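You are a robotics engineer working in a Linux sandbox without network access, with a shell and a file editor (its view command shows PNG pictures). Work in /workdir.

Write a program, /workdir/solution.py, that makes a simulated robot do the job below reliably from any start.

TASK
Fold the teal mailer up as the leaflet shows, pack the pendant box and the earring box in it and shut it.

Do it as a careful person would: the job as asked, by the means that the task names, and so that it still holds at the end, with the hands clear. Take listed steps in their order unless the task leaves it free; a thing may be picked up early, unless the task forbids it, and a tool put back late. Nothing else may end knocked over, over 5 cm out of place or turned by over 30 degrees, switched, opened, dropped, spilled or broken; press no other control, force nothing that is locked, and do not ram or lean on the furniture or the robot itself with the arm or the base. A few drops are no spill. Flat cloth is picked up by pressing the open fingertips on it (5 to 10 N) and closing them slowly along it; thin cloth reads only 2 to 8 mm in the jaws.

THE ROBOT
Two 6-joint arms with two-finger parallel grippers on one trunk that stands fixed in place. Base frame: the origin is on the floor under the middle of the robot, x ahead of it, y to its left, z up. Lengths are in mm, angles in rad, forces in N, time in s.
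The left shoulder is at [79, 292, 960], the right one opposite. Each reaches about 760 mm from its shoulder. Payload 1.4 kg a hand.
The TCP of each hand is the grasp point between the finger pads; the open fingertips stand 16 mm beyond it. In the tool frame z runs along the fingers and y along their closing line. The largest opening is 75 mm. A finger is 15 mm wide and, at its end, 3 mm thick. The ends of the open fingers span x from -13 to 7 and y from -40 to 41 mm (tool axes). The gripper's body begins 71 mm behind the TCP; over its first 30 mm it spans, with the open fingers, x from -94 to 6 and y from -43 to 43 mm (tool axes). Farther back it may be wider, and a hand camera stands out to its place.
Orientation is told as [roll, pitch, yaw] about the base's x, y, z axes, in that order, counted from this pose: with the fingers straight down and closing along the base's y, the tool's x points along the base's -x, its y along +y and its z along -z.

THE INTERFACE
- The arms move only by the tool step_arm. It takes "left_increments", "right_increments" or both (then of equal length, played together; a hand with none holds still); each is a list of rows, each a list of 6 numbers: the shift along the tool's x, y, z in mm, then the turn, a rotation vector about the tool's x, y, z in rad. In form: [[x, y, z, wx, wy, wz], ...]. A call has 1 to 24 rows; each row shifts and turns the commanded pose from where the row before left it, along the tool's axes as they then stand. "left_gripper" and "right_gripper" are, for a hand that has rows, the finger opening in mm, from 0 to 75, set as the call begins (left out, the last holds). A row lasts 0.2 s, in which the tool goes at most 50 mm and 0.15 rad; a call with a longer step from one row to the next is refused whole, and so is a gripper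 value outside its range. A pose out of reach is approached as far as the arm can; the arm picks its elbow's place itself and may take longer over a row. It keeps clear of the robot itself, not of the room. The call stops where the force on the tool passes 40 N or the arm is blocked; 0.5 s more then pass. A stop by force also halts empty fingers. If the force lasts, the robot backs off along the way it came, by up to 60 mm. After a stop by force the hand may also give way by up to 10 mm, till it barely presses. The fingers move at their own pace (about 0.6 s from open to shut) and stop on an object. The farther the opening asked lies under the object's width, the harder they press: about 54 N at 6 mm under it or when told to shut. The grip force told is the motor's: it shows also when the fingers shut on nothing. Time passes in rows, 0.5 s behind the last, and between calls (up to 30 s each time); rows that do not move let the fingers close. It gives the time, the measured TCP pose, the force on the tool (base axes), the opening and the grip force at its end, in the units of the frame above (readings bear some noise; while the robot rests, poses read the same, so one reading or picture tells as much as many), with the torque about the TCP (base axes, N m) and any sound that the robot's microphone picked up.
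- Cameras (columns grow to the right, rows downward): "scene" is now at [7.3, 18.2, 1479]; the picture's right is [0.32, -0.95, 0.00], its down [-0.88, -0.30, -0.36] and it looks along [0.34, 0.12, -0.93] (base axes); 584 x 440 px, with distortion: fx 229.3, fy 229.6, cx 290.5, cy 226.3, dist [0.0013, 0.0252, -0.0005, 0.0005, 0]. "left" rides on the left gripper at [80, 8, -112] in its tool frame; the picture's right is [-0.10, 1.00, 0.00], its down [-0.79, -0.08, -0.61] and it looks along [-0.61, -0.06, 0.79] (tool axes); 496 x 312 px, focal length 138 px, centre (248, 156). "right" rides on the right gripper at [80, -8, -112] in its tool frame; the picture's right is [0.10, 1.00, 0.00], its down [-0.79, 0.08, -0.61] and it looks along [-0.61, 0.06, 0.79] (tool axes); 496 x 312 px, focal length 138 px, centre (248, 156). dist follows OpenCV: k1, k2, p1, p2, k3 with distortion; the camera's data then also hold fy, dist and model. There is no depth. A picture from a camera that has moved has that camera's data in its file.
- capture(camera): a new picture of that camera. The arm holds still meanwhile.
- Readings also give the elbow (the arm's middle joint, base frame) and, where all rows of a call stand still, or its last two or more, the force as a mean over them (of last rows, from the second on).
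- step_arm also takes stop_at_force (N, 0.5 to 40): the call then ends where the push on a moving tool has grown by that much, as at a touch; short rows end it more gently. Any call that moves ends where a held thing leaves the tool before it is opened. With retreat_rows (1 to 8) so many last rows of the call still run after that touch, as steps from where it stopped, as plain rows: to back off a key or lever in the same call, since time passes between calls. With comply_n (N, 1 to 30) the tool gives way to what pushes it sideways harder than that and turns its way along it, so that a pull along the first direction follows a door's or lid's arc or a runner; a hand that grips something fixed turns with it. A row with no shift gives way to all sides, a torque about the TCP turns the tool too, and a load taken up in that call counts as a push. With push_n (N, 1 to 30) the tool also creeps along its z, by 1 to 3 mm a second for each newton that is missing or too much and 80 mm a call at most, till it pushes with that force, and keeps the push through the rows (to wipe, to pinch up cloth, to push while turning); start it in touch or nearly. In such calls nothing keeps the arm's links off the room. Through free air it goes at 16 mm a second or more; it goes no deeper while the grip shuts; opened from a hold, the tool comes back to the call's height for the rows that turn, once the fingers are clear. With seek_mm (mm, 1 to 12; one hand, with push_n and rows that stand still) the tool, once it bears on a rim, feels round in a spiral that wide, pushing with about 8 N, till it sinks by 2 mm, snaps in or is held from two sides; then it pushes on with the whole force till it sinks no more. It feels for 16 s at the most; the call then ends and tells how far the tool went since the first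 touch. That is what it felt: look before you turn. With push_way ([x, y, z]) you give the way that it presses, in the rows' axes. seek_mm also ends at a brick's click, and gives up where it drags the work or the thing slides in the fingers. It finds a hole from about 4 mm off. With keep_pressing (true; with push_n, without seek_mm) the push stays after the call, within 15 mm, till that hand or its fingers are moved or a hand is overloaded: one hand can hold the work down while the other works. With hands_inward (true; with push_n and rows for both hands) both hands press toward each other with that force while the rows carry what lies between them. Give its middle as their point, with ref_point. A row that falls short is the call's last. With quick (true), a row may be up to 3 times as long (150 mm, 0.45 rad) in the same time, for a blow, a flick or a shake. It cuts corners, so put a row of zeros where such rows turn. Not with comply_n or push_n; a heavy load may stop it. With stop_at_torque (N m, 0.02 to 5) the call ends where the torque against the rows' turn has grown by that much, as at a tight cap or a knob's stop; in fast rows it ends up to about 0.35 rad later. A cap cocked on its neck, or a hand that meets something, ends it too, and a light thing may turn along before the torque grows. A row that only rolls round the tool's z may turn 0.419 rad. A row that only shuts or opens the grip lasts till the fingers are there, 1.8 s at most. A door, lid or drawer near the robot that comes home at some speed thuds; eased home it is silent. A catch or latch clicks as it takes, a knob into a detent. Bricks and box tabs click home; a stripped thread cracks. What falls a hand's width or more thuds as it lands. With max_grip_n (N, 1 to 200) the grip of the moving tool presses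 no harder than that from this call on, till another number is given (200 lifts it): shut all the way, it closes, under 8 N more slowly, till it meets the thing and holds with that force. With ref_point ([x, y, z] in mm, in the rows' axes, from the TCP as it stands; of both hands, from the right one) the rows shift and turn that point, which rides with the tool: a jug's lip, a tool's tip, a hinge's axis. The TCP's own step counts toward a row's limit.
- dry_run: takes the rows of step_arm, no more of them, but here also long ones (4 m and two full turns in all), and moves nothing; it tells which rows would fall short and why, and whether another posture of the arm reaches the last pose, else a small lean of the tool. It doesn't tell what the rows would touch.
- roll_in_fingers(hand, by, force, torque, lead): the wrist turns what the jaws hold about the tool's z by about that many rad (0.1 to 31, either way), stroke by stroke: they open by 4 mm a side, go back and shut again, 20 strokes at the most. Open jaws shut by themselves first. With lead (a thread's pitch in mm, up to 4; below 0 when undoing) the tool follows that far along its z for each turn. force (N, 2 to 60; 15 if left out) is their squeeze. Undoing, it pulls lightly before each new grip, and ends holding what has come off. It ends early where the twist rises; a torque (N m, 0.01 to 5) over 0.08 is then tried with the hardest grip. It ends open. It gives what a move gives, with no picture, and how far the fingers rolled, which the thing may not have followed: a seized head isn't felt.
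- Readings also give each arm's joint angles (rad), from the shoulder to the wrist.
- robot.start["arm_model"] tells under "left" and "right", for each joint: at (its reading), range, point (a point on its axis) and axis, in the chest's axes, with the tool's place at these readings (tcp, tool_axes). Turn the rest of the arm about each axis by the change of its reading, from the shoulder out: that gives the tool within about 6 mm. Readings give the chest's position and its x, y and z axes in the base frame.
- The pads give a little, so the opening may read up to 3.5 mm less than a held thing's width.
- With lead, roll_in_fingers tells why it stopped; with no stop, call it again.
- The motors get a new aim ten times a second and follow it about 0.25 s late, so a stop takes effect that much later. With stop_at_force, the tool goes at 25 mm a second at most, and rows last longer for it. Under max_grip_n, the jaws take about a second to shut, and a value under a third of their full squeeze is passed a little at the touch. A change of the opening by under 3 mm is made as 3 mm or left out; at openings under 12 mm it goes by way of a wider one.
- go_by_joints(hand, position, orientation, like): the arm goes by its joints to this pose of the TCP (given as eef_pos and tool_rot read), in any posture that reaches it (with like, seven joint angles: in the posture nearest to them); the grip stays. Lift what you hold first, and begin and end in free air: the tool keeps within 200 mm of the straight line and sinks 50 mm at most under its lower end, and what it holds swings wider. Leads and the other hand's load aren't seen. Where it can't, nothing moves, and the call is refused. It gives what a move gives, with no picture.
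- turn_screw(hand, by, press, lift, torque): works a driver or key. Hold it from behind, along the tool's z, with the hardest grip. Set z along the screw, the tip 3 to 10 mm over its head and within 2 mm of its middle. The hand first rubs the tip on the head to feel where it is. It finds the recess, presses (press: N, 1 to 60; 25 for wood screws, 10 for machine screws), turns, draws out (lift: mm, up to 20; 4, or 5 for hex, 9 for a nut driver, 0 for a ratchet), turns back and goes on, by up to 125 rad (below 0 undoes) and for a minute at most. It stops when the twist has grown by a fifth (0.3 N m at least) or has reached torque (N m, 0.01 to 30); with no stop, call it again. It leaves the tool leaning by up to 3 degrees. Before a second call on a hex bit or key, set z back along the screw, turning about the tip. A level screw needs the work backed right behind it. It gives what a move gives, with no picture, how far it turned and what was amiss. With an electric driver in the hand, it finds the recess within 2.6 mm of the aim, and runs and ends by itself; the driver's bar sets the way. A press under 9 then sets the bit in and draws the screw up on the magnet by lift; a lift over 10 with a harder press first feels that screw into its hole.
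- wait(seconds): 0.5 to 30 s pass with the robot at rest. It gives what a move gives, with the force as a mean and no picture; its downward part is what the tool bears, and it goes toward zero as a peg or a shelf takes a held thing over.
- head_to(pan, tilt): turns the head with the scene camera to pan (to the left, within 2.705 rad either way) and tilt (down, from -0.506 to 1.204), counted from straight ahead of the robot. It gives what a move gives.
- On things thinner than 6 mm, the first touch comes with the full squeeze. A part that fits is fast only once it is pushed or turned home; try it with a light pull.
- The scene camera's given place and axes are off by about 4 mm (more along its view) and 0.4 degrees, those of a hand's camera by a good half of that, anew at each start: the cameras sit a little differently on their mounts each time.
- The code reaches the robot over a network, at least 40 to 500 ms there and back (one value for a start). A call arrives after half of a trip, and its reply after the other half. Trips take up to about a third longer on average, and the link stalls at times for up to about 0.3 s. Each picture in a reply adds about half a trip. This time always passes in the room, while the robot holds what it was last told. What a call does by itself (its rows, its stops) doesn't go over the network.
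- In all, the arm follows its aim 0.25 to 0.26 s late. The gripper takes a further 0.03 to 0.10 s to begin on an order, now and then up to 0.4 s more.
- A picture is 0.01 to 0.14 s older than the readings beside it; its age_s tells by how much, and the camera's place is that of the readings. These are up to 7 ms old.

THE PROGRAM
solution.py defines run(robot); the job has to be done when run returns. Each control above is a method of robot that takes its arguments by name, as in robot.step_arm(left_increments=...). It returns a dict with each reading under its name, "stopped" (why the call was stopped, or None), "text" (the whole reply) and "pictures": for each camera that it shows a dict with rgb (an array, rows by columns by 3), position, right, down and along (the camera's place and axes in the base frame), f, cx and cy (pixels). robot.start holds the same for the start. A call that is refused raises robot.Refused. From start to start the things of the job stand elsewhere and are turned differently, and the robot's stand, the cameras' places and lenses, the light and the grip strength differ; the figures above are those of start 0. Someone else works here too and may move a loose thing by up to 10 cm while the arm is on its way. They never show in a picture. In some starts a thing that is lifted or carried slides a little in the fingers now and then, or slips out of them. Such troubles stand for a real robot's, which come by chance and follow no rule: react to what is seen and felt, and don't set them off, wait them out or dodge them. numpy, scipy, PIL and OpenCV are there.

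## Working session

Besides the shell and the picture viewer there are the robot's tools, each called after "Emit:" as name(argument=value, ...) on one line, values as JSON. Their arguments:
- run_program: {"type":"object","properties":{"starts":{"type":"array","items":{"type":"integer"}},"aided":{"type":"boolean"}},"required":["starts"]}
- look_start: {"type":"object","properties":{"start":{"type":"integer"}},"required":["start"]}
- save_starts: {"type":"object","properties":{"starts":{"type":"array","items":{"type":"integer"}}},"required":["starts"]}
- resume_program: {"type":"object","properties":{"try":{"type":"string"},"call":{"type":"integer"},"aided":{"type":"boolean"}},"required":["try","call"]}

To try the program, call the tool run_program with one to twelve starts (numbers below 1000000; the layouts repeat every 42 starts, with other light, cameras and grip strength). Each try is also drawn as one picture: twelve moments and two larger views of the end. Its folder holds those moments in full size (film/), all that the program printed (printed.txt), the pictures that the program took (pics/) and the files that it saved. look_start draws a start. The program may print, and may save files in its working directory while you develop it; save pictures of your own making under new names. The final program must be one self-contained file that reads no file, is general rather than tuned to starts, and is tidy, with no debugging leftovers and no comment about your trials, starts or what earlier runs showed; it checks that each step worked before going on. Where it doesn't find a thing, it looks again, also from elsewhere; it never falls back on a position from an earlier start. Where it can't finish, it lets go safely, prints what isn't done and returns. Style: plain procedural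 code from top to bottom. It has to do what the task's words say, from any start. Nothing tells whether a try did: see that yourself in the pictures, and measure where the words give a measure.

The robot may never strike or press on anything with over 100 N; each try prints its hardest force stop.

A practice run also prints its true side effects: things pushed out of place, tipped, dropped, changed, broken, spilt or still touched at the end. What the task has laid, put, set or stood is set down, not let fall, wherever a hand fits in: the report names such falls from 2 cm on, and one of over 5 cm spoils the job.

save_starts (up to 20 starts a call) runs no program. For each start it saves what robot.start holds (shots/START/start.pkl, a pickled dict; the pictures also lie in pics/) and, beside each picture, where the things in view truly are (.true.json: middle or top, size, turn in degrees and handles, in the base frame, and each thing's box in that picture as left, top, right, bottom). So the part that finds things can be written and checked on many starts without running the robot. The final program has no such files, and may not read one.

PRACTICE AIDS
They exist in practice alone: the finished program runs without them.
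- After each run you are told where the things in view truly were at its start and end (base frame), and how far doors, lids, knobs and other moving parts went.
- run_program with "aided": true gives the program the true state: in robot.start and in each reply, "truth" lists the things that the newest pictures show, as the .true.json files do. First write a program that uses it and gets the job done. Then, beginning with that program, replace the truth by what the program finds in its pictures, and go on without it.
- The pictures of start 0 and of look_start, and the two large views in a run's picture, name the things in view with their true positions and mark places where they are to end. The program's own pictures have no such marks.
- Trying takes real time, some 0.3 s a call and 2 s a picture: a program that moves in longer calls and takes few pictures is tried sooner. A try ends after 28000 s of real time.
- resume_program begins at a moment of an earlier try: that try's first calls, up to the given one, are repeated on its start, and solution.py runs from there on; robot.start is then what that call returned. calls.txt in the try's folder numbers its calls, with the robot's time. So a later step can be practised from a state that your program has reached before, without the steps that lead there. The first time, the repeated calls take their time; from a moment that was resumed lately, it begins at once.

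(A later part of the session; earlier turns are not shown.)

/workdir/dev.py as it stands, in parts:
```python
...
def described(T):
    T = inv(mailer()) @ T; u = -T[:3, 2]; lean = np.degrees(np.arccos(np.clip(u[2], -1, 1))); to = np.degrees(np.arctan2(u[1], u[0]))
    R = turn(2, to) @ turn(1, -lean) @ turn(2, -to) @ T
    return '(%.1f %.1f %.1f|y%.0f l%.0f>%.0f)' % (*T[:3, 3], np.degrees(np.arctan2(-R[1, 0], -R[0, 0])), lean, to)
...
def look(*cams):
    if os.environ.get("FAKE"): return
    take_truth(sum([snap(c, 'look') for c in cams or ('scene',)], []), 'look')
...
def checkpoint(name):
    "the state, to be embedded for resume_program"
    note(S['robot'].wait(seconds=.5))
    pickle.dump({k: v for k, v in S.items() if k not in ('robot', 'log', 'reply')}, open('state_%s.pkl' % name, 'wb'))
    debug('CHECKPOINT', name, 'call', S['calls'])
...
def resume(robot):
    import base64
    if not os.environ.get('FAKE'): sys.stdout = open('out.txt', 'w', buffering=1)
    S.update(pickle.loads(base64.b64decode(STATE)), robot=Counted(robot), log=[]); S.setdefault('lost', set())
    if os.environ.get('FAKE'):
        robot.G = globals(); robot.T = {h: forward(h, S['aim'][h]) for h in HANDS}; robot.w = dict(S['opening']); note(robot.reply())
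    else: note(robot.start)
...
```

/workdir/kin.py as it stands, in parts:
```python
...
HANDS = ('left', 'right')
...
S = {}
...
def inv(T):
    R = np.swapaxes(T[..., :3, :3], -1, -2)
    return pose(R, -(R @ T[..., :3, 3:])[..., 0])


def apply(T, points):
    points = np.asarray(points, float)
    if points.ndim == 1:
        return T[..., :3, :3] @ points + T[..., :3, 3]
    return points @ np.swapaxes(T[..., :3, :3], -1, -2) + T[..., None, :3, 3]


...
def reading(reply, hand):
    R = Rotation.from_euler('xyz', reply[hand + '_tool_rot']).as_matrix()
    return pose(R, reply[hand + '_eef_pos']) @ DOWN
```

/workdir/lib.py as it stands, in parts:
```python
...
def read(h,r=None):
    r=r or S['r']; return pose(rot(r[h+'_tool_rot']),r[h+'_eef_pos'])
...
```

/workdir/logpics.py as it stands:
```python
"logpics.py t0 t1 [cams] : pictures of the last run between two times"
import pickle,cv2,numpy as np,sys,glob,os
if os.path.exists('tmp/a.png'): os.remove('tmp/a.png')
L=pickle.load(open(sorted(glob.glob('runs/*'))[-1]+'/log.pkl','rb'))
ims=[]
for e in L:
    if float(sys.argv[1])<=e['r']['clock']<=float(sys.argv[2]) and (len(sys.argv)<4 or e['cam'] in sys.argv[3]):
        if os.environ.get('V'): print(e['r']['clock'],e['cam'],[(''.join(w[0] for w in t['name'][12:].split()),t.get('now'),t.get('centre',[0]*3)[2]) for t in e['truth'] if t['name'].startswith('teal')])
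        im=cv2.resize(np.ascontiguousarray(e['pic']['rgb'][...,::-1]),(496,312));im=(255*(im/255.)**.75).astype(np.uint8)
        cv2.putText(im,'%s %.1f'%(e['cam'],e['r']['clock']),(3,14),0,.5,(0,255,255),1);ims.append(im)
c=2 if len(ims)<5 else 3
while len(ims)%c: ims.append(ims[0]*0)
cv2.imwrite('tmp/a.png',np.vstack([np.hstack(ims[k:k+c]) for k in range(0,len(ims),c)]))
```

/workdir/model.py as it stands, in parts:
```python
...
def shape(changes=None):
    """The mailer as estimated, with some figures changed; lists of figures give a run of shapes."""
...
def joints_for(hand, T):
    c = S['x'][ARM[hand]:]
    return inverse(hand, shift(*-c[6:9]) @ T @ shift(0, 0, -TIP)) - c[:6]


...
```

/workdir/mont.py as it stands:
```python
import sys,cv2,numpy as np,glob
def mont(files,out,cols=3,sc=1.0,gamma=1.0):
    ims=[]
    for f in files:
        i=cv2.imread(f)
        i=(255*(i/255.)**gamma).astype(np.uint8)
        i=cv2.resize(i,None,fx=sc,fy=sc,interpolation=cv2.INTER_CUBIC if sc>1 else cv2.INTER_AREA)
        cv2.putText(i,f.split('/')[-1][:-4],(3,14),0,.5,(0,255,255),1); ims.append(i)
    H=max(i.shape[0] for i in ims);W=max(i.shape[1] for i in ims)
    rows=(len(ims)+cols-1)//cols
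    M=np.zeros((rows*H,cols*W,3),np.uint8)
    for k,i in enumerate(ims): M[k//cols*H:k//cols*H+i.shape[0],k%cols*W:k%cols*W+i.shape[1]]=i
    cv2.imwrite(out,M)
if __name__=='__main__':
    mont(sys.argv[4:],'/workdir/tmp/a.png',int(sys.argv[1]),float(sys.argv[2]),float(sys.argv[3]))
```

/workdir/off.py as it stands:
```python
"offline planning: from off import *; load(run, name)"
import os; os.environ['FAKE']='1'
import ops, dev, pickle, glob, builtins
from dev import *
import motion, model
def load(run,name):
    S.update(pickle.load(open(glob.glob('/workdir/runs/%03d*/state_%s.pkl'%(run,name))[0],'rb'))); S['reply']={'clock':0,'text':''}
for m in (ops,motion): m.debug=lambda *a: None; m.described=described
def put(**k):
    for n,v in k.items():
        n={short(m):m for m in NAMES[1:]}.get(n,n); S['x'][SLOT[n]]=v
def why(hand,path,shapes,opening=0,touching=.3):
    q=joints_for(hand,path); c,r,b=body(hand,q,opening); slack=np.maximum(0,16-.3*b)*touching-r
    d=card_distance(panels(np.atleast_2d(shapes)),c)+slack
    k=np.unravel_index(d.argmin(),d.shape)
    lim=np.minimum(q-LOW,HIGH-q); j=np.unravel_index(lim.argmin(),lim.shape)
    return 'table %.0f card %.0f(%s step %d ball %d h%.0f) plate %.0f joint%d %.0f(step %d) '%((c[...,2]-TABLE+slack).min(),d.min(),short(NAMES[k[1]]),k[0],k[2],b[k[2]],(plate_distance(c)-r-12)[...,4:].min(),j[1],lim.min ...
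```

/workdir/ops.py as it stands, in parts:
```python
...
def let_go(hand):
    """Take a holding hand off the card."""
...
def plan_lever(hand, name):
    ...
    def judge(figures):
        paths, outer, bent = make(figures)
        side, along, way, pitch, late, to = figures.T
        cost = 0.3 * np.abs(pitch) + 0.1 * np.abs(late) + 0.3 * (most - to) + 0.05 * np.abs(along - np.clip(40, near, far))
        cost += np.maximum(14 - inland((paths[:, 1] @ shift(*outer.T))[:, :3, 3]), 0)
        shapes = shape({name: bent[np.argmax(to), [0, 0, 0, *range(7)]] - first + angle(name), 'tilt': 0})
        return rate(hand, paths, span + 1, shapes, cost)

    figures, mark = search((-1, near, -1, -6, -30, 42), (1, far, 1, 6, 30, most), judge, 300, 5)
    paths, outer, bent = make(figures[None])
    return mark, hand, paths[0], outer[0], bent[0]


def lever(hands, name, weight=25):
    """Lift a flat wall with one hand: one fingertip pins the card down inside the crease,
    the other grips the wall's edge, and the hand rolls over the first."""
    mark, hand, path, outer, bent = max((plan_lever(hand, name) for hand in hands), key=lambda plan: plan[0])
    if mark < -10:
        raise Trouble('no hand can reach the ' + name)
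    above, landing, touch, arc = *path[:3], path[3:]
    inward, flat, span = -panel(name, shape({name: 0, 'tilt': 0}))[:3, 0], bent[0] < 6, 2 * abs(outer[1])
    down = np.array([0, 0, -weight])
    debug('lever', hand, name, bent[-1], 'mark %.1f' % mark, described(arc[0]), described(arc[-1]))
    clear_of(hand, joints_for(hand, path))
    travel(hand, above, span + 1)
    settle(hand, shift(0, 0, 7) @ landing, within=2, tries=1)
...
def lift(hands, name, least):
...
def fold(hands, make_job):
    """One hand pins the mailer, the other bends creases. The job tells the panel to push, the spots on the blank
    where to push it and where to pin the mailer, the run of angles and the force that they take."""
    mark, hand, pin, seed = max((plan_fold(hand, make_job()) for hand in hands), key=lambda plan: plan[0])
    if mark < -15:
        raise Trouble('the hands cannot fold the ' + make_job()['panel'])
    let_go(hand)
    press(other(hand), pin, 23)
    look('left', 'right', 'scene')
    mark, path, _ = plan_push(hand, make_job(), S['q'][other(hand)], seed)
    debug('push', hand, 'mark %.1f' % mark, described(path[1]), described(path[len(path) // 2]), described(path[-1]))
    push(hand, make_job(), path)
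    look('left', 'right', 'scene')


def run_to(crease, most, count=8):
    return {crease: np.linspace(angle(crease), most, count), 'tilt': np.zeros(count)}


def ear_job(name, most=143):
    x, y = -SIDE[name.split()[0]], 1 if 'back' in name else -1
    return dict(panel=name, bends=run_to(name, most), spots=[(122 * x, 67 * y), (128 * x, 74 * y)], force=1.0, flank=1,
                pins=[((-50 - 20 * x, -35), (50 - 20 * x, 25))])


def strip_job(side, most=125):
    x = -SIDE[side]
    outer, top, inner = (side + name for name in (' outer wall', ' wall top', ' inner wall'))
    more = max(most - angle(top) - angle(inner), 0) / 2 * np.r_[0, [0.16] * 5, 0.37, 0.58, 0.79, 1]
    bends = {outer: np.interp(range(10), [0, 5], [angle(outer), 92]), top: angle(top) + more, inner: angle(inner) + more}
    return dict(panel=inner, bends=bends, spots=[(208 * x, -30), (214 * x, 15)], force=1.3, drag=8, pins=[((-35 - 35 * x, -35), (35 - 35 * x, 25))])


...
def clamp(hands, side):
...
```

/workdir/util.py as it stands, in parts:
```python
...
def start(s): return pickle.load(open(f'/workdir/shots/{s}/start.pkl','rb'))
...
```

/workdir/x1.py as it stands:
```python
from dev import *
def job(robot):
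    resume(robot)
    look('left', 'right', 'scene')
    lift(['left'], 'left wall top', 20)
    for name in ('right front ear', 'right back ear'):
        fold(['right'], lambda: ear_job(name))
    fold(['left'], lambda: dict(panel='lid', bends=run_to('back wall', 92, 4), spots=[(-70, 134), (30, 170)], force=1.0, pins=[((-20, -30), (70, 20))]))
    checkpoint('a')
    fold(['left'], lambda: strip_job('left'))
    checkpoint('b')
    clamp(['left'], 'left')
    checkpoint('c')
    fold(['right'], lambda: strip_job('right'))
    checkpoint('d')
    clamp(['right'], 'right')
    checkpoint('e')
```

```bash
cd /workdir && cat > tmp/t1.py <<'E'
import sys; sys.path.insert(0,'/workdir')
from off import *
load(44,'e')
print(S['x'][:22])
for h in HANDS:
    m,_,p,o,b=plan_lever(h,'left wall top'); print(h,m,described(p[3]),described(p[-1]),why(h,p,shape(),75))
    print(joints_for(h,p)[[0,3,-1]])
for pos in [(405,112,-78),(400,60,-70),(400,0,-70),(450,0,-90),(375,70,-55),(400,40,-55),(420,100,-40),(440,60,-60)]:
    S['x'][:3]=pos
    print(pos,[[round(plan_lever(h,s+' wall top')[0],1) for h in HANDS] for s in HANDS])
E
python3 tmp/t1.py
```

```text
[405.  112.  -77.6  75.6  61.8   0.1  -0.4  75.6  73.8   0.    0.9   0.8   0.6  11.3   1.2   0.   -0.2  25.    0.3   0.    0.    0. ]
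left -33.04996809133368 (-187.0 28.0 2.9|y90 l4>-101) (-178.1 28.0 27.7|y81 l45>-37) table 6 card -6(lbe step 8 ball 57 h62) plate 60 joint4 42(step 9) leaflet 89 board 282
[[  3.7  33.7 107.4  37.7   3.3  -7.6]
 [  0.7  38.1 107.3  34.   -0.9 -10.5]
 [-21.6  38.  112.6  29.1 -45.6 -22.3]]
right -464.27981835389676 (-187.0 36.0 3.1|y90 l6>-97) (-176.7 36.0 26.6|y90 l41>-0) table 174 card 152(fw step 9 ball 0 h200) plate 49 joint3 -60(step 0) leaflet 452 board 333
[[ 61.9  83.2 -56.2 148.1   8.3  46.3]
 [ 60.9  85.3 -56.2 142.8   5.7  44.9]
 [ 51.5  88.1 -56.2 114.4 -30.3  43.9]]
(405, 112, -78) [[np.float64(-31.8), np.float64(-464.4)], [np.float64(8.4), np.float64(3.5)]]
(400, 60, -70) [[np.float64(-31.6), np.float64(-461.4)], [np.float64(-28.8), np.float64(6.6)]]
(400, 0, -70) [[np.float64(-33.5), np.float64(-144.1)], [np.float64(-462.9), np.float64(-35.1)]]
(450, 0, -90) [[np.float64(-33.1), np.float64(-468.6)], [np.float64(-480.9), np.float64(-61.4)]]
(375, 70, -55) [[np.float64(-38.1), np.float64(-202.5)], [np.float64(-482.2), np.float64(8.4)]]
(400, 40, -55) [[np.float64(-29.0), np.float64(-235.3)], [np.float64(-469.3), np.float64(8.3)]]
(420, 100, -40) [[np.float64(-24.9), np.float64(-349.2)], [np.float64(-477.0), np.float64(-317.1)]]
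(440, 60, -60) [[np.float64(-31.5), np.float64(-225.0)], [np.float64(-465.5), np.float64(7.6)]]
```

```bash
cd /workdir && sed -i 's/search((-1, near, -1, -6, -30, 42)/search((-1, near, -1, -6, -30, min(first + 30, 60))/' ops.py && python3 - <<'E'
s=open('x1.py').read()
a="    lift(['left'], 'left wall top', 20)\n"
s=s.replace(a,'').replace("    checkpoint('a')\n","    lift(['left'], 'left wall top', 14)\n    checkpoint('a')\n")
open('x1.py','w').write(s)
E
./mk.sh kin.py model.py motion.py ops.py dev.py state.py x1.py && time python3 fake.py 15 2>&1 | grep -v 'TRUTH\|touch\|gripped\|begun\|rolled\|pushed\|clamping\|squeezed' | cut -c1-200
```

```text
   0.0 plan right right front ear push 14.2 pin 13.0 (125.0 -52.9 18.9|y15 l44>-55) (66.3 -30.1 24.7|y74 l36>-19) (-43.5 -4.6 5.1|y74 l20>-155)
   5.7 press left (-43.5 -4.6 5.1|y74 l20>-155) (-43.5 -4.6 5.1|y74 l20>-155) [0, 0, 0]
   5.7 push right mark 14.3 (124.5 -53.0 19.1|y16 l45>-57) (108.4 -27.1 25.8|y33 l47>-61) (66.5 -30.6 24.9|y67 l36>-16)
  23.5 plan right right back ear push 8.9 pin 12.7 (127.8 69.2 12.3|y104 l57>1) (62.6 37.0 29.6|y81 l27>-63) (-48.7 -5.6 5.0|y99 l19>-126)
  30.0 press left (-48.7 -5.6 5.0|y99 l19>-126) (-48.7 -5.6 5.0|y99 l19>-126) [0, 0, 0]
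  30.0 push right mark 9.2 (128.0 69.1 13.2|y119 l57>1) (112.3 33.0 32.5|y99 l53>-29) (62.5 37.1 30.3|y106 l33>-39)
  47.2 plan left lid push -9.2 pin 13.6 (-40.8 117.6 100.1|y98 l61>168) (-40.8 54.3 119.8|y104 l65>163) (23.9 -12.5 5.0|y-168 l19>-33)
  60.4 press right (23.9 -12.5 5.0|y-168 l19>-33) (23.9 -12.5 5.0|y-168 l19>-33) [0, 0, 0]
  60.4 push left mark -8.3 (-44.3 114.8 102.1|y104 l67>168) (-44.3 95.5 111.8|y99 l81>175) (-44.3 54.8 120.2|y101 l77>175)
Traceback (most recent call last):
  File "solution.py", line 996, in run
    try: job(robot)
         ~~~^^^^^^^
  File "solution.py", line 1007, in job
    lift(['left'], 'left wall top', 14)
    ~~~~^^^^^^^^^^^^^^^^^^^^^^^^^^^^^^^
  File "solution.py", line 747, in lift
    lever(hands, name)
    ~~~~~^^^^^^^^^^^^^
  File "solution.py", line 712, in lever
    raise Trouble('no hand can reach the ' + name)
Trouble: no hand can reach the left wall top
calls 39 cpu 30
real	0m30.781s
user	0m29.990s
sys	0m0.975s
```

```bash
cd /workdir && sed -i 's/    if mark < -10:/    if mark < -40:/; s/    if mark < -15:/    if mark < -40:/' ops.py && ./mk.sh kin.py model.py motion.py ops.py dev.py state.py x1.py && time python3 fake.py 15 2>&1 | grep -v 'TRUTH\|touch\|gripped\|begun\|rolled\|pushed\|clamping\|squeezed' | cut -c1-200 | tail -n +10
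```

```text
  81.3 lever left left wall top 31.7 mark -17.3 (-187.0 -27.0 2.6|y90 l1>-134) (-182.3 -27.0 21.0|y86 l31>-31)
 104.3 lever left left wall top 35.75 mark -29.0 (-186.9 -34.2 5.2|y90 l4>-46) (-181.1 -34.2 23.0|y94 l34>28)
 125.5 lever left left wall top 66.41417935486847 mark -39.0 (-186.9 -27.3 5.4|y90 l5>50) (-168.5 -27.3 32.3|y90 l58>-0)
 147.3 CHECKPOINT a call 422
 147.3 plan left left inner wall push 11.8 pin 1.2 (-212.5 1.5 17.7|y134 l49>-165) (-48.1 1.5 43.5|y129 l29>-105) (33.5 2.9 6.5|y103 l39>-22)
 158.4 press right (33.5 2.9 6.5|y103 l39>-22) (33.5 2.9 6.5|y103 l39>-22) [0, 0, 0]
 158.4 push left mark 9.4 (-212.8 2.3 17.0|y150 l46>-159) (-92.5 2.3 112.7|y145 l32>-138) (-48.0 2.3 43.7|y144 l32>-92)
 179.8 CHECKPOINT b call 439
 179.8 clamp left mark 8.5 (-168.5 -0.8 99.0|y89 l14>-56) (-76.8 -0.8 79.1|y89 l14>-56) (-77.0 -0.9 24.0|y90 l11>-90)
 179.8 pin 7.896970116337346
 187.5 press right (43.4 -1.2 5.4|y94 l24>-35) (43.4 -1.2 5.4|y94 l24>-35) [0, 0, 0]
 205.4 CHECKPOINT c call 465
 205.4 plan right right inner wall push 9.5 pin 10.1 (211.2 2.3 16.0|y87 l68>-21) (49.1 2.3 48.1|y92 l42>-63) (-54.7 -10.5 3.3|y85 l3>-150)
 215.8 press left (-54.7 -10.5 3.3|y85 l3>-150) (-54.7 -10.5 3.3|y85 l3>-150) [0, 0, 0]
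 215.8 push right mark 9.7 (212.4 0.5 15.9|y92 l67>-18) (96.5 0.5 113.5|y95 l60>-39) (48.2 0.5 47.5|y92 l43>-65)
 236.4 CHECKPOINT d call 486
 236.4 clamp right mark 8.4 (170.2 -0.5 91.7|y90 l13>-40) (76.7 -0.5 72.1|y90 l13>-40) (77.0 -0.7 24.0|y90 l8>-90)
 236.4 pin -2.365024587681237
 245.3 press left (-15.0 17.5 6.7|y94 l38>-131) (-15.0 17.5 6.7|y94 l38>-131) [0, 0, 0]
 262.4 CHECKPOINT e call 521
calls 128 cpu 70
real	1m10.715s
user	1m8.882s
sys	0m2.012s
```

```bash
cd /workdir && cat > x1.py <<'E'
from dev import *
def job(robot):
    resume(robot)
    look('left', 'right', 'scene')
    for name in ('right front ear', 'right back ear'):
        fold(['right'], lambda: ear_job(name))
    fold(['left'], lambda: dict(panel='lid', bends=run_to('back wall', 94, 4), spots=[(-70, 134), (30, 190)], force=1.0, pins=[((-20, -30), (70, 20))]))
    checkpoint('a')
    fold(['right'], lambda: strip_job('right'))
    checkpoint('b')
    clamp(['right'], 'right')
    checkpoint('c')
    let_go('left')
    lift(['left'], 'left wall top', 14)
    fold(['left'], lambda: strip_job('left'))
    checkpoint('d')
    clamp(['left'], 'left')
    checkpoint('e')
E
./mk.sh kin.py model.py motion.py ops.py dev.py state.py x1.py; cat > out.sh <<'E'
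#!/bin/bash
cd /workdir; R=$(ls -d runs/* | tail -1); echo $R; sed 's/ ?.*//' $R/out.txt | python3 -c "
import sys,re
last={}
for l in sys.stdin:
    m=re.match(r'\s*([\d.]+) TRUTH (\w*) (\(.*\)|None)(.*)',l)
    if m:
        t=m[4].split(); d=dict(zip(t[::2],t[1::2])); d['at']=m[3].replace('.0','').replace(' ','')
        for k in last:
            if k not in d and m[2]=='look' and 0: d[k]='0'
        def ch(k):
            try: return abs(float(d[k])-float(last.get(k,0)))>=1.5
            except: return d[k]!=last.get(k)
        c=[k for k in d if ch(k)]
        for k in c: last[k]=d[k]
        if c: print('      ',m[2],' '.join(k+' '+d[k] for k in c))
    else: print(l.rstrip())
" | cut -c1-${1:-220}
E
```

```text
(no output)
```

Emit:
resume_program(try="044_start15", call=331, aided=true)

```text
start 15: the program ran to its end; ended at 763 s after 156 calls; force stops 1, the hardest at 44 N; side effects: parcel left inner is still touched; parcel left back ear is still touched; picture: runs/045_start15/film.png
truly, at the start (base frame, mm): teal mailer middle [446.0, 45.0, 741.0], turned -75.0 degrees; pendant box middle [646.0, -106.0, 762.0], turned -159.0 degrees; teal mailer inside top [450.0, 46.0, 743.0], turned -75.0 degrees; earring box middle [674.0, -192.0, 761.0], turned -159.0 degrees; teal mailer left inner wall middle [398.0, 233.0, 741.0], turned to -0.0 degrees (shut 90.0, open 0.0); mailer leaflet middle [601.0, 436.0, 873.0], turned -47.0 degrees; teal mailer left wall top middle [406.0, 200.0, 741.0], turned to -0.0 degrees (shut 90.0, open 0.0); teal mailer left outer wall middle [415.0, 166.0, 741.0], turned to -0.0 degrees (shut 90.0, open 0.0); teal mailer left front ear middle [339.0, 133.0, 741.0], turned to -0.0 degrees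 (shut 90.0, open 0.0); teal mailer left back ear middle [497.0, 175.0, 741.0], turned to 0.0 degrees (shut 90.0, open 0.0)
truly, at the end (base frame, mm): teal mailer middle [437.0, 73.0, 741.0], turned -78.0 degrees; pendant box middle [646.0, -106.0, 762.0], turned -159.0 degrees; teal mailer inside top [440.0, 74.0, 743.0], turned -78.0 degrees; earring box middle [674.0, -192.0, 761.0], turned -159.0 degrees; teal mailer left inner wall middle [397.0, 262.0, 745.0], turned to 9.0 degrees (shut 90.0, open 0.0); teal mailer left wall top middle [404.0, 229.0, 741.0], turned to -2.2 degrees (shut 90.0, open 0.0); teal mailer left outer wall middle [411.0, 195.0, 742.0], turned to 0.1 degrees (shut 90.0, open 0.0); teal mailer left front ear middle [372.0, 157.0, 778.0], turned to 76.4 degrees (shut 90.0, open 0.0); teal mailer left back ear middle [458.0, 183.0, 776.0], turned to 52.6 degrees (shut 90.0, open 0.0); teal mailer left lid wing middle [500.0, 193.0, 849.0], turned to 0.5 degrees (shut 90.0, open 0.0); teal mailer front wall middle [372.0, 59.0, 769.0], turned to 62.5 degrees (shut 90.0, open 0.0); teal mailer back wall middle [497.0, 85.0, 772.0], turned to 72.1 degrees (shut 90.0, open 0.0); teal mailer lid middle [522.0, 90.0, 849.0], turned to -0.8 degrees (shut 90.0, open 0.0); teal mailer tuck flap middle [546.0, 95.0, 922.0], turned to -0.3 degrees (shut 90.0, open 0.0); teal mailer right front ear middle [411.0, -29.0, 778.0], turned to 78.1 degrees (shut 90.0, open 0.0); teal mailer right back ear middle [518.0, -25.0, 770.0], turned to 3.1 degrees (shut 90.0, open 0.0)
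truly, parts that move: teal mailer left inner wall turns from 90 (shut) to 0 (open) degrees: -0 at the start, -0 to 28.7 on the way, 9 at the end; teal mailer left wall top turns from 90 (shut) to 0 (open) degrees: -0 at the start, -2.2 to 5.7 on the way, -2.2 at the end; teal mailer left outer wall turns from 90 (shut) to 0 (open) degrees: -0 at the start, -0.2 to 2.7 on the way, 0.1 at the end; teal mailer left front ear turns from 90 (shut) to 0 (open) degrees: -0 at the start, -1.2 to 138.1 on the way, 76.4 at the end; teal mailer left back ear turns from 90 (shut) to 0 (open) degrees: 0 at the start, -1.2 to 131.9 on the way, 52.6 at the end; teal mailer left lid wing turns from 90 (shut) to 0 (open) degrees: 0 at the start, -1.1 to 0.8 on the way, 0.5 at the end; teal mailer lid turns from 90 (shut) to 0 (open) degrees: -0 at the start, -1.4 to 12.2 on the way, -0.8 at the end; teal mailer back wall turns from 90 (shut) to 0 (open) degrees: -0 at the start, -0.1 to 139 on the way, 72.1 at the end
```

```bash
cd /workdir && ./out.sh 170 | grep -v 'touch\|begun'
```

```text
runs/045_start15
       look fw 75.6 bw 61.8 lfe 75.6 rfe 11.3 riw 25.0 at ([405,112,742],-78,0)
 514.5 plan right right front ear push 14.2 pin 13.0 (125.0 -52.9 18.9|y15 l44>-55) (66.3 -30.1 24.7|y74 l36>-19) (-43.5 -4.6 5.1|y74 l20>-155)
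 527.0 press left (-43.5 -4.6 5.1|y74 l20>-155) (-50.5 -6.4 1.8|y74 l19>-154) [1.3, -0.9, 13.5]
       look lbe 73.6 at ([405,112,741],-78,0)
 527.0 push right mark 14.3 (124.6 -53.1 19.5|y16 l44>-57) (108.2 -27.0 26.2|y39 l44>-57) (66.4 -30.8 25.2|y82 l31>-4)
 538.6 pushed [48, 0] (115.1 -33.8 25.7|y29 l46>-60) (116.3 -33.7 24.4|y30 l45>-61)
       peek fw 84.5 rfe 39.5
 540.9 pushed [105, 0] (85.5 -16.0 32.5|y58 l40>-43) (87.1 -22.0 27.4|y59 l39>-41)
       peek fw 77.4 rfe 104.8 at ([405,113,741],-78,0)
 543.2 pushed [143, 0] (65.6 -24.6 26.6|y81 l31>-7) (66.4 -30.8 25.2|y82 l31>-4)
       peek fw 69.9 rfe 134.1
       look fw 65.3 rfe 78.4
 550.1 plan right right back ear push 9.6 pin 12.3 (128.1 69.1 13.4|y109 l61>-0) (61.8 38.0 30.1|y46 l35>-83) (-70.0 -4.5 4.2|y71 l11>-150)
 562.1 press left (-70.0 -4.5 4.2|y71 l11>-150) (-73.0 -3.7 1.9|y72 l10>-148) [0.6, 0.0, 15.4]
       look at ([405,112,741],-78,0)
 562.1 push right mark 10.1 (127.5 68.8 13.5|y114 l62>2) (112.2 33.6 32.4|y94 l46>-16) (61.7 38.9 29.5|y58 l40>-65)
 574.3 pushed [41, 0] (121.9 33.6 28.3|y101 l51>-5) (121.8 42.5 27.6|y101 l51>-8)
       peek bw 67.3 rbe 3.5
 576.6 pushed [102, 0] (82.6 23.0 35.4|y79 l41>-34) (85.5 27.6 35.6|y77 l41>-37)
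 578.5 pushed [143, 0] (59.8 37.4 30.0|y59 l41>-63) (61.7 38.9 29.5|y58 l40>-65)
 585.0 plan left lid push 6.9 pin 13.3 (-70.0 114.1 125.3|y168 l56>164) (-70.0 48.1 140.1|y132 l25>143) (25.0 -20.6 5.2|y-166 l21>-31)
 602.0 press right (25.0 -20.6 5.2|y-166 l21>-31) (29.1 -30.4 1.1|y-166 l20>-26) [2.4, 3.0, 15.6]
 602.0 push left mark 7.5 (-70.0 118.8 123.1|y128 l38>168) (-70.0 94.1 133.5|y148 l43>157) (-70.0 47.3 140.0|y152 l69>163)
 613.0 pushed [75, 0] (-71.2 92.7 130.7|y147 l42>156) (-70.0 94.1 133.5|y148 l43>157)
       peek bw 75.9
 614.5 pushed [84, 0] (-72.1 66.6 135.3|y156 l53>156) (-70.0 70.0 138.8|y156 l53>158)
       peek bw 85.7
 616.4 pushed [94, 0] (-70.7 47.1 138.0|y152 l68>162) (-70.0 47.3 140.0|y152 l69>163)
       peek bw 92.8 l 2.0
       look bw 75.4
 625.0 CHECKPOINT a call 405
 625.0 plan right right inner wall push 13.5 pin -17.1 (212.6 -11.0 15.6|y92 l67>-18) (49.1 -11.0 46.2|y105 l22>-121) (-31.4 19.9 7.2|y92 l50>-143)
 654.9 press left (-31.4 19.9 7.2|y92 l50>-143) (-39.0 13.4 -1.7|y93 l46>-143) [0.1, 0.3, 22.0]
       look bw 72.0 lfe 74.1 lbe 51.6 at ([405,112,741],-77,0)
 654.9 push right mark 13.6 (212.5 -9.4 15.7|y94 l67>-15) (95.5 -9.4 113.1|y107 l42>-32) (48.9 -9.4 46.5|y105 l14>-54)
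 667.3 pushed [55, 7, 32] (126.0 -11.0 109.1|y106 l48>-26) (130.6 -9.4 107.6|y105 l46>-27)
 670.0 pushed [92, 18, 43] (46.2 -10.9 96.8|y109 l33>-38) (49.4 -9.4 94.0|y108 l32>-40)
 672.0 pushed [92, 50, 74] (51.6 -9.9 47.1|y106 l14>-55) (48.9 -9.4 46.5|y105 l14>-54)
 681.4 CHECKPOINT b call 430
 681.4 clamp right mark 8.9 (247.5 1.8 70.7|y89 l12>-99) (77.0 1.8 76.7|y89 l12>-99) (77.0 2.1 24.0|y90 l11>-90)
 681.4 pin 10.256342750932996
 692.4 press left (-59.2 1.7 4.9|y97 l19>-130) (-65.6 -3.8 1.4|y97 l17>-128) [0.4, 0.0, 16.2]
 699.6 clamping 45.8 (74.5 2.6 79.0|y90 l12>-95) (77.0 1.8 76.7|y89 l12>-99) [-3.2, -3.0, -0.1]
       peek lbe 58.5
 701.2 clamping 45.8 (79.2 -2.4 50.4|y89 l11>-98) (77.0 2.0 50.3|y90 l11>-95) [2.0, 1.8, 0.8]
 702.8 clamping 45.8 (77.7 1.7 28.0|y90 l12>-91) (77.0 2.1 24.0|y90 l11>-90) [-0.8, -0.1, 1.9]
 704.2 clamping 33.8 (83.8 -0.5 22.0|y90 l11>-93) (83.0 2.1 24.0|y90 l11>-90) [3.5, 3.3, -0.8]
 705.5 clamping 19.8 (89.1 0.0 22.4|y89 l11>-94) (88.0 2.1 24.0|y90 l11>-90) [3.5, 3.5, -0.4]
 706.9 clamping 9.6 (91.5 -0.1 22.1|y89 l11>-92) (90.0 2.1 24.0|y90 l11>-90) [2.9, 2.4, -1.7]
 708.4 squeezed 0.0 41.4 (90.7 1.1 22.8|y89 l11>-92) [2.7, 3.1, -1.2]
 709.7 squeezed 0.0 41.5 (90.8 1.1 22.8|y89 l11>-92) [3.0, 2.1, -0.6]
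 714.3 CHECKPOINT c call 461
 716.2 lever left left wall top 31.3 mark -27.0 (-187.0 -35.9 3.0|y90 l5>101) (-182.4 -35.9 21.7|y85 l34>-43)
 729.5 gripped 71.5 11.4 (-181.4 -22.1 -0.7|y89 l4>101) [-5.5, 0.2, 20.5]
 735.5 rolled 60.6 (-174.1 -26.2 17.4|y84 l33>-44) (-176.2 -27.3 21.7|y85 l34>-43) [0.7, 6.5, 13.0]
       peek lwt 5.7 liw 28.7 at ([410,101,742],-76,0)
       look liw 12.0 at ([410,100,741],-76,0)
 741.6 lever left left wall top 66.88380698538197 mark -37.2 (-186.8 -28.7 5.0|y90 l3>0) (-169.9 -28.7 31.5|y89 l55>-2)
 757.8 gripped 71.5 10.1 (-190.4 -18.1 2.8|y90 l5>-27) [-1.6, 1.7, 21.9]
 763.5 stopped: stopped in row 11 (left hand): the force on the tool passed its limit at 44 N (the readings are from after the stop); the commanded pose is now the measur
Traceback (most recent call last):
  File "solution.py", line 996, in run
    try: job(robot)
         ~~~^^^^^^^
  File "solution.py", line 1013, in job
    lift(['left'], 'left wall top', 14)
    ~~~~^^^^^^^^^^^^^^^^^^^^^^^^^^^^^^^
  File "solution.py", line 747, in lift
    lever(hands, name)
    ~~~~~^^^^^^^^^^^^^
  File "solution.py", line 731, in lever
    move(hand, arc[2:], loads[2:], speed=7, rest=8, max_grip_n=12 if flat else 9)
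    ~~~~^^^^^^^^^^^^^^^^^^^^^^^^^^^^^^^^^^^^^^^^^^^^^^^^^^^^^^^^^^^^^^^^^^^^^^^^^
  File "solution.py", line 415, in move
    drive({hand: aim_along(hand, poses, forces)}, **options)
    ~~~~~^^^^^^^^^^^^^^^^^^^^^^^^^^^^^^^^^^^^^^^^^^^^^^^^^^^
  File "solution.py", line 379, in drive
    raise Trouble('a hand met something' if reply['stopped'] else 'a pose was out of reach')
<run_path>.Trouble: a hand met something
```

```bash
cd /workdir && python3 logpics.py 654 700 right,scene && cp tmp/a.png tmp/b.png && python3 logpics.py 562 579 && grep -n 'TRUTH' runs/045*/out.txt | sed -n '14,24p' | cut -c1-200
```

```text
31: 614.5 TRUTH peek ([405.0, 112.0, 741.0], -78.0, 0) fw 65.3 bw 85.7 lfe 75.5 lbe 73.5 llw 0.6 rfe 78.3 rbe 2.8 rlw 0.5 ?low,lwt,liw,riw
33: 616.4 TRUTH peek ([405.0, 112.0, 741.0], -78.0, 0) fw 65.3 bw 92.8 l 2.0 lfe 75.5 lbe 73.5 llw 0.6 rfe 78.3 rbe 2.8 rlw 0.5 ?low,lwt,liw,riw
34: 623.6 TRUTH look ([405.0, 112.0, 741.0], -78.0, 0) fw 65.3 bw 75.4 l 1.3 lfe 75.5 lbe 73.5 llw 0.6 rfe 78.3 rbe 2.8 rlw 0.5 ?low,lwt,liw,riw
38: 654.9 TRUTH look ([405.0, 112.0, 741.0], -77.0, 0) fw 64.9 bw 72.0 l 1.2 lfe 74.1 lbe 51.6 lwt 0.8 liw 0.7 llw 0.5 rfe 78.2 rbe 2.8 ?tf,rwt,riw,rlw
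41: 667.3 TRUTH peek ([405.0, 112.0, 741.0], -77.0, 0) fw 64.9 bw 72.0 lfe 74.1 lbe 51.4 lwt 0.8 rfe 78.2 rbe 3.0 rwt -1.1 riw 24.1 rlw 0.5 ?l,tf,liw,llw
43: 670.0 TRUTH peek ([405.0, 112.0, 741.0], -77.0, 0) fw 64.9 bw 72.0 l 1.1 lfe 74.1 lbe 51.4 lwt 0.8 llw 0.5 rfe 78.2 rbe 3.0 rlw 0.5 ?tf,liw,rwt,riw
45: 672.0 TRUTH peek ([405.0, 112.0, 741.0], -77.0, 0) fw 64.9 bw 72.0 l 1.1 lfe 74.1 lbe 51.3 lwt 0.7 rfe 78.2 rbe 3.0 rwt -1.1 rlw 0.5 ?tf,liw,llw,riw
46: 680.0 TRUTH look ([405.0, 112.0, 741.0], -77.0, 0) fw 64.9 bw 72.0 l 1.1 lfe 74.1 lbe 51.3 lwt 0.7 llw 0.5 rfe 78.2 rwt -1.1 riw 24.1 ?tf,liw,rbe,rlw
52: 699.6 TRUTH peek ([405.0, 112.0, 741.0], -77.0, 0) fw 64.9 bw 71.6 l 1.1 lfe 74.1 lbe 58.5 lwt 0.7 rfe 78.2 rbe 3.1 rwt -1.0 rlw 0.5 ?tf,liw,llw,riw
54: 701.2 TRUTH peek ([405.0, 112.0, 741.0], -77.0, 0) fw 64.9 bw 71.6 lfe 74.1 lbe 58.5 lwt 0.7 rfe 78.2 rbe 3.1 rwt -1.0 riw 24.1 rlw 0.5 ?l,tf,liw,llw
56: 702.8 TRUTH peek ([405.0, 112.0, 741.0], -77.0, 0) fw 64.9 bw 71.6 lfe 74.1 lbe 58.5 lwt 0.7 rfe 78.2 rbe 3.1 rwt -1.0 riw 24.1 rlw 0.5 ?l,tf,liw,llw
```

View /workdir/tmp/b.png

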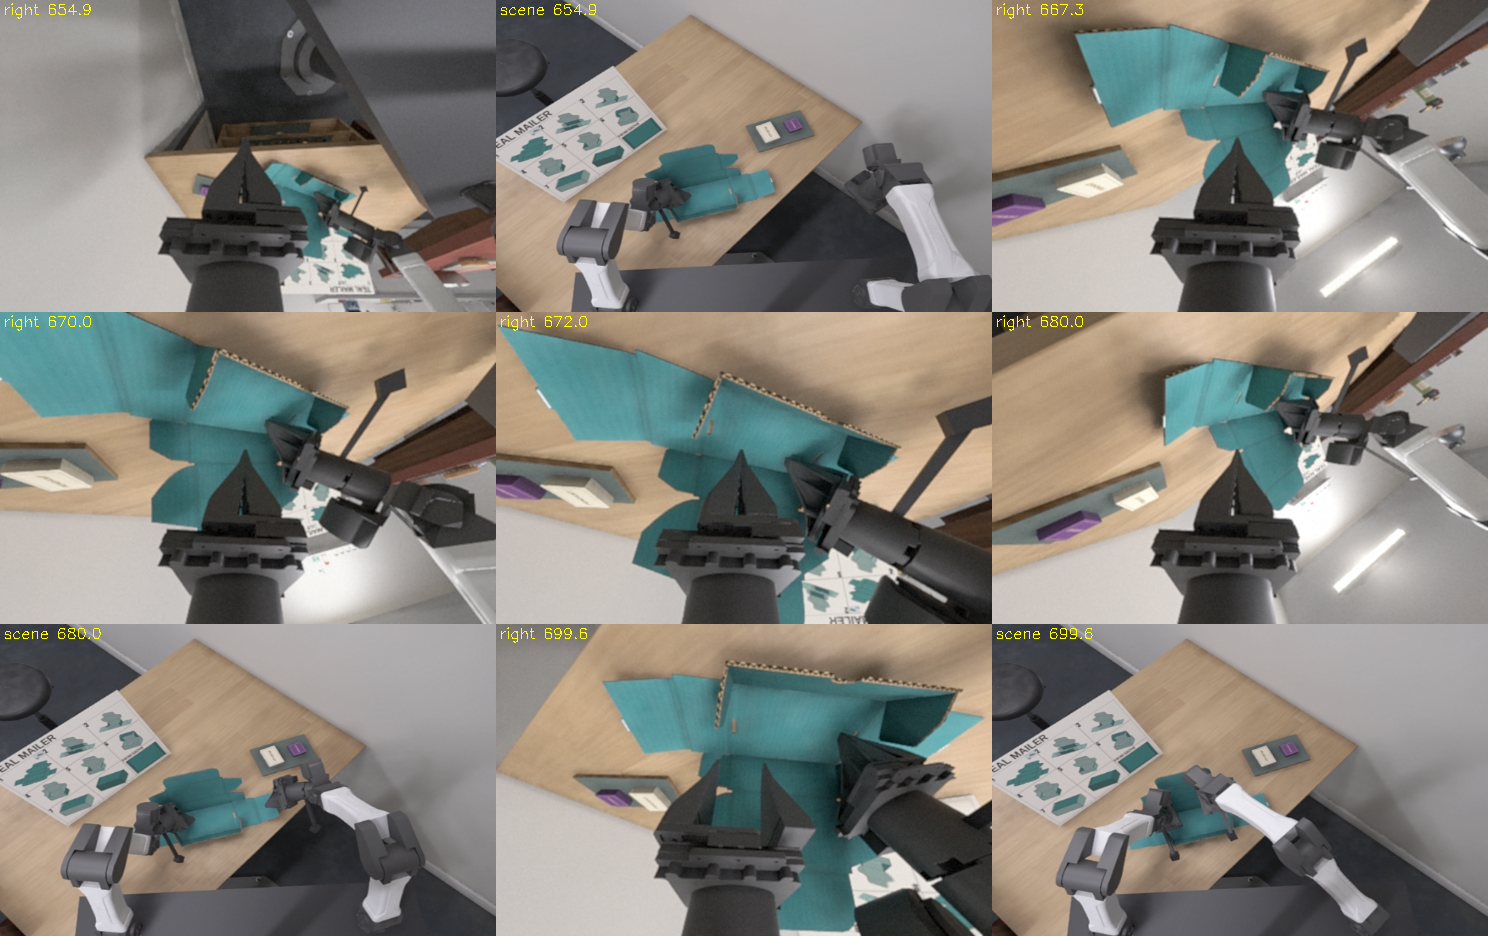

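View /workdir/tmp/a.png

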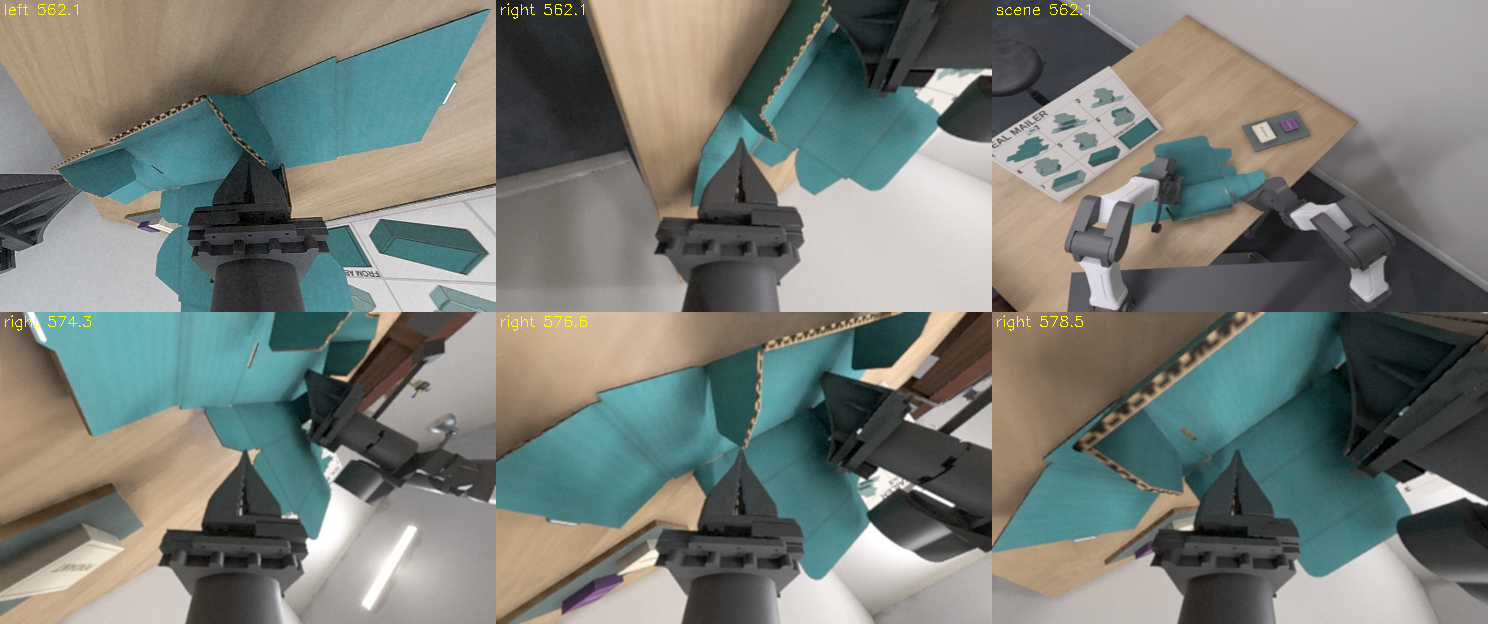

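```bash
cd /workdir
python3 - <<'E'
import util,numpy as np,collections
from kin import *
C=collections.Counter()
for s in list(range(44))+[84]:
    st=util.start(s);P=st['pictures']
    p=P['scene']
    if s%3==0: print(s,p['rgb'].shape[:2],round(p['f']),np.round(p['position']),np.round(p['along'],2),p.get('model'),np.round(p.get('dist',[]),2),'| hand',P['left']['rgb'].shape[:2],round(P['left']['f']),P['left'].get('model'),np.round(apply(inv(reading(st,'left')),P['left']['position'])),'head' ,st.get('head pan, tilt'))
    for c in P: C[c[0],P[c].get('model'),P[c]['rgb'].shape[:2],round(P[c]['f']/20)*20]+=1
print(C); print([k for k in st if k!='pictures'], list(P['left']))
E
python3 mont.py 7 0.42 1 $(for s in $(seq 0 41); do echo shots/$s/pics/000_scene.png; done)
```

```text
0 (440, 584) 229 [   7.   18. 1479.] [ 0.34  0.12 -0.93] radial [ 0.    0.03 -0.    0.    0.  ] | hand (312, 496) 138 None [  78.    8. -113.] head [0.33, 1.201]
3 (440, 584) 598 [ -78.  612. 1902.] [ 0.3  -0.42 -0.85] radial [ 0.    0.03 -0.    0.    0.  ] | hand (312, 496) 138 None [  80.    9. -113.] head None
6 (440, 584) 433 [ 346. -285. 1674.] [ 0.11  0.34 -0.94] radial [ 0.    0.03 -0.    0.    0.  ] | hand (312, 496) 138 None [  79.    9. -113.] head None
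9 (440, 584) 598 [ 158. -232. 2067.] [ 0.23  0.23 -0.95] radial [ 0.    0.03 -0.    0.    0.  ] | hand (312, 496) 138 None [  80.    7. -113.] head None
12 (440, 584) 598 [-739.  240. 2116.] [ 0.68 -0.13 -0.72] radial [ 0.    0.03 -0.    0.    0.  ] | hand (312, 496) 138 None [  79.    9. -113.] head None
15 (440, 584) 428 [ 165.    9. 1854.] [ 0.32 -0.02 -0.95] radial [ 0.    0.03 -0.    0.    0.  ] | hand (312, 496) 138 None [  80.    7. -113.] head None
18 (440, 584) 515 [-140.  618. 1440.] [ 0.57 -0.54 -0.61] radial [ 0.    0.03 -0.    0.    0.  ] | hand (312, 496) 138 None [  80.    7. -113.] head None
21 (440, 584) 598 [-921.  153. 2058.] [ 0.76 -0.09 -0.64] radial [ 0.    0.03 -0.    0.    0.  ] | hand (312, 496) 138 None [  80.    8. -113.] head None
24 (440, 584) 598 [ 378. -446. 2139.] [ 0.04  0.38 -0.92] radial [ 0.    0.03 -0.    0.    0.  ] | hand (312, 496) 138 None [  79.    7. -113.] head None
27 (440, 584) 480 [ 538. -274. 1809.] [ 0.01  0.29 -0.96] radial [ 0.    0.03 -0.    0.    0.  ] | hand (312, 496) 138 None [  80.    8. -113.] head None
30 (440, 584) 598 [ 276. -345. 2138.] [ 0.07  0.34 -0.94] radial [ 0.    0.03 -0.    0.    0.  ] | hand (312, 496) 138 None [  80.    8. -113.] head None
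33 (440, 584) 561 [-399.  100. 1472.] [ 0.83  0.   -0.56] radial [ 0.    0.03 -0.    0.    0.  ] | hand (312, 496) 138 None [  79.    7. -113.] head None
36 (440, 584) 395 [ 510. -406. 1761.] [-0.06  0.32 -0.94] radial [ 0.    0.03 -0.    0.    0.  ] | hand (312, 496) 138 None [  79.    9. -113.] head None
39 (440, 584) 470 [ 539. -294. 1787.] [-0.08  0.38 -0.92] radial [ 0.    0.03 -0.    0.    0.  ] | hand (312, 496) 138 None [  80.    7. -113.] head None
42 (440, 584) 598 [ 245. -256. 2147.] [ 0.14  0.2  -0.97] radial [ 0.    0.03 -0.    0.    0.  ] | hand (312, 496) 138 None [  80.    9. -113.] head None
84 (440, 584) 513 [ 183. -132. 1804.] [ 0.24  0.08 -0.97] radial [ 0.    0.03 -0.    0.    0.  ] | hand (312, 496) 138 None [  79.    7. -113.] head None
Counter({('r', None, (312, 496), 140): 45, ('l', None, (312, 496), 140): 45, ('s', 'radial', (440, 584), 600): 17, ('s', 'radial', (440, 584), 420): 5, ('s', 'radial', (440, 584), 460): 4, ('s', 'radial', (440, 584), 440): 4, ('s', 'radial', (440, 584), 500): 3, ('s', 'radial', (440, 584), 220): 2, ('s', 'radial', (440, 584), 400): 2, ('s', 'radial', (440, 584), 520): 2, ('s', 'radial', (440, 584), 540): 1, ('s', 'radial', (440, 584), 280): 1, ('s', 'radial', (440, 584), 480): 1, ('s', 'radial', (440, 584), 580): 1, ('s', 'radial', (440, 584), 380): 1, ('s', 'radial', (440, 584), 560): 1})
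['stopped', 'text', 'clock', 'left_eef_pos', 'left_tool_rot', 'left_force', 'left_ft_torque', 'left_width', 'left_grasp_force', 'left_joint angles', 'left_elbow', 'right_eef_pos', 'right_tool_rot', 'right_force', 'right_ft_torque', 'right_width', 'right_grasp_force', 'right_joint angles', 'right_elbow', 'chest position', 'chest axes', 'arm_model'] ['position', 'right', 'down', 'along', 'f', 'cx', 'cy', 'age_s', 'rgb']
```

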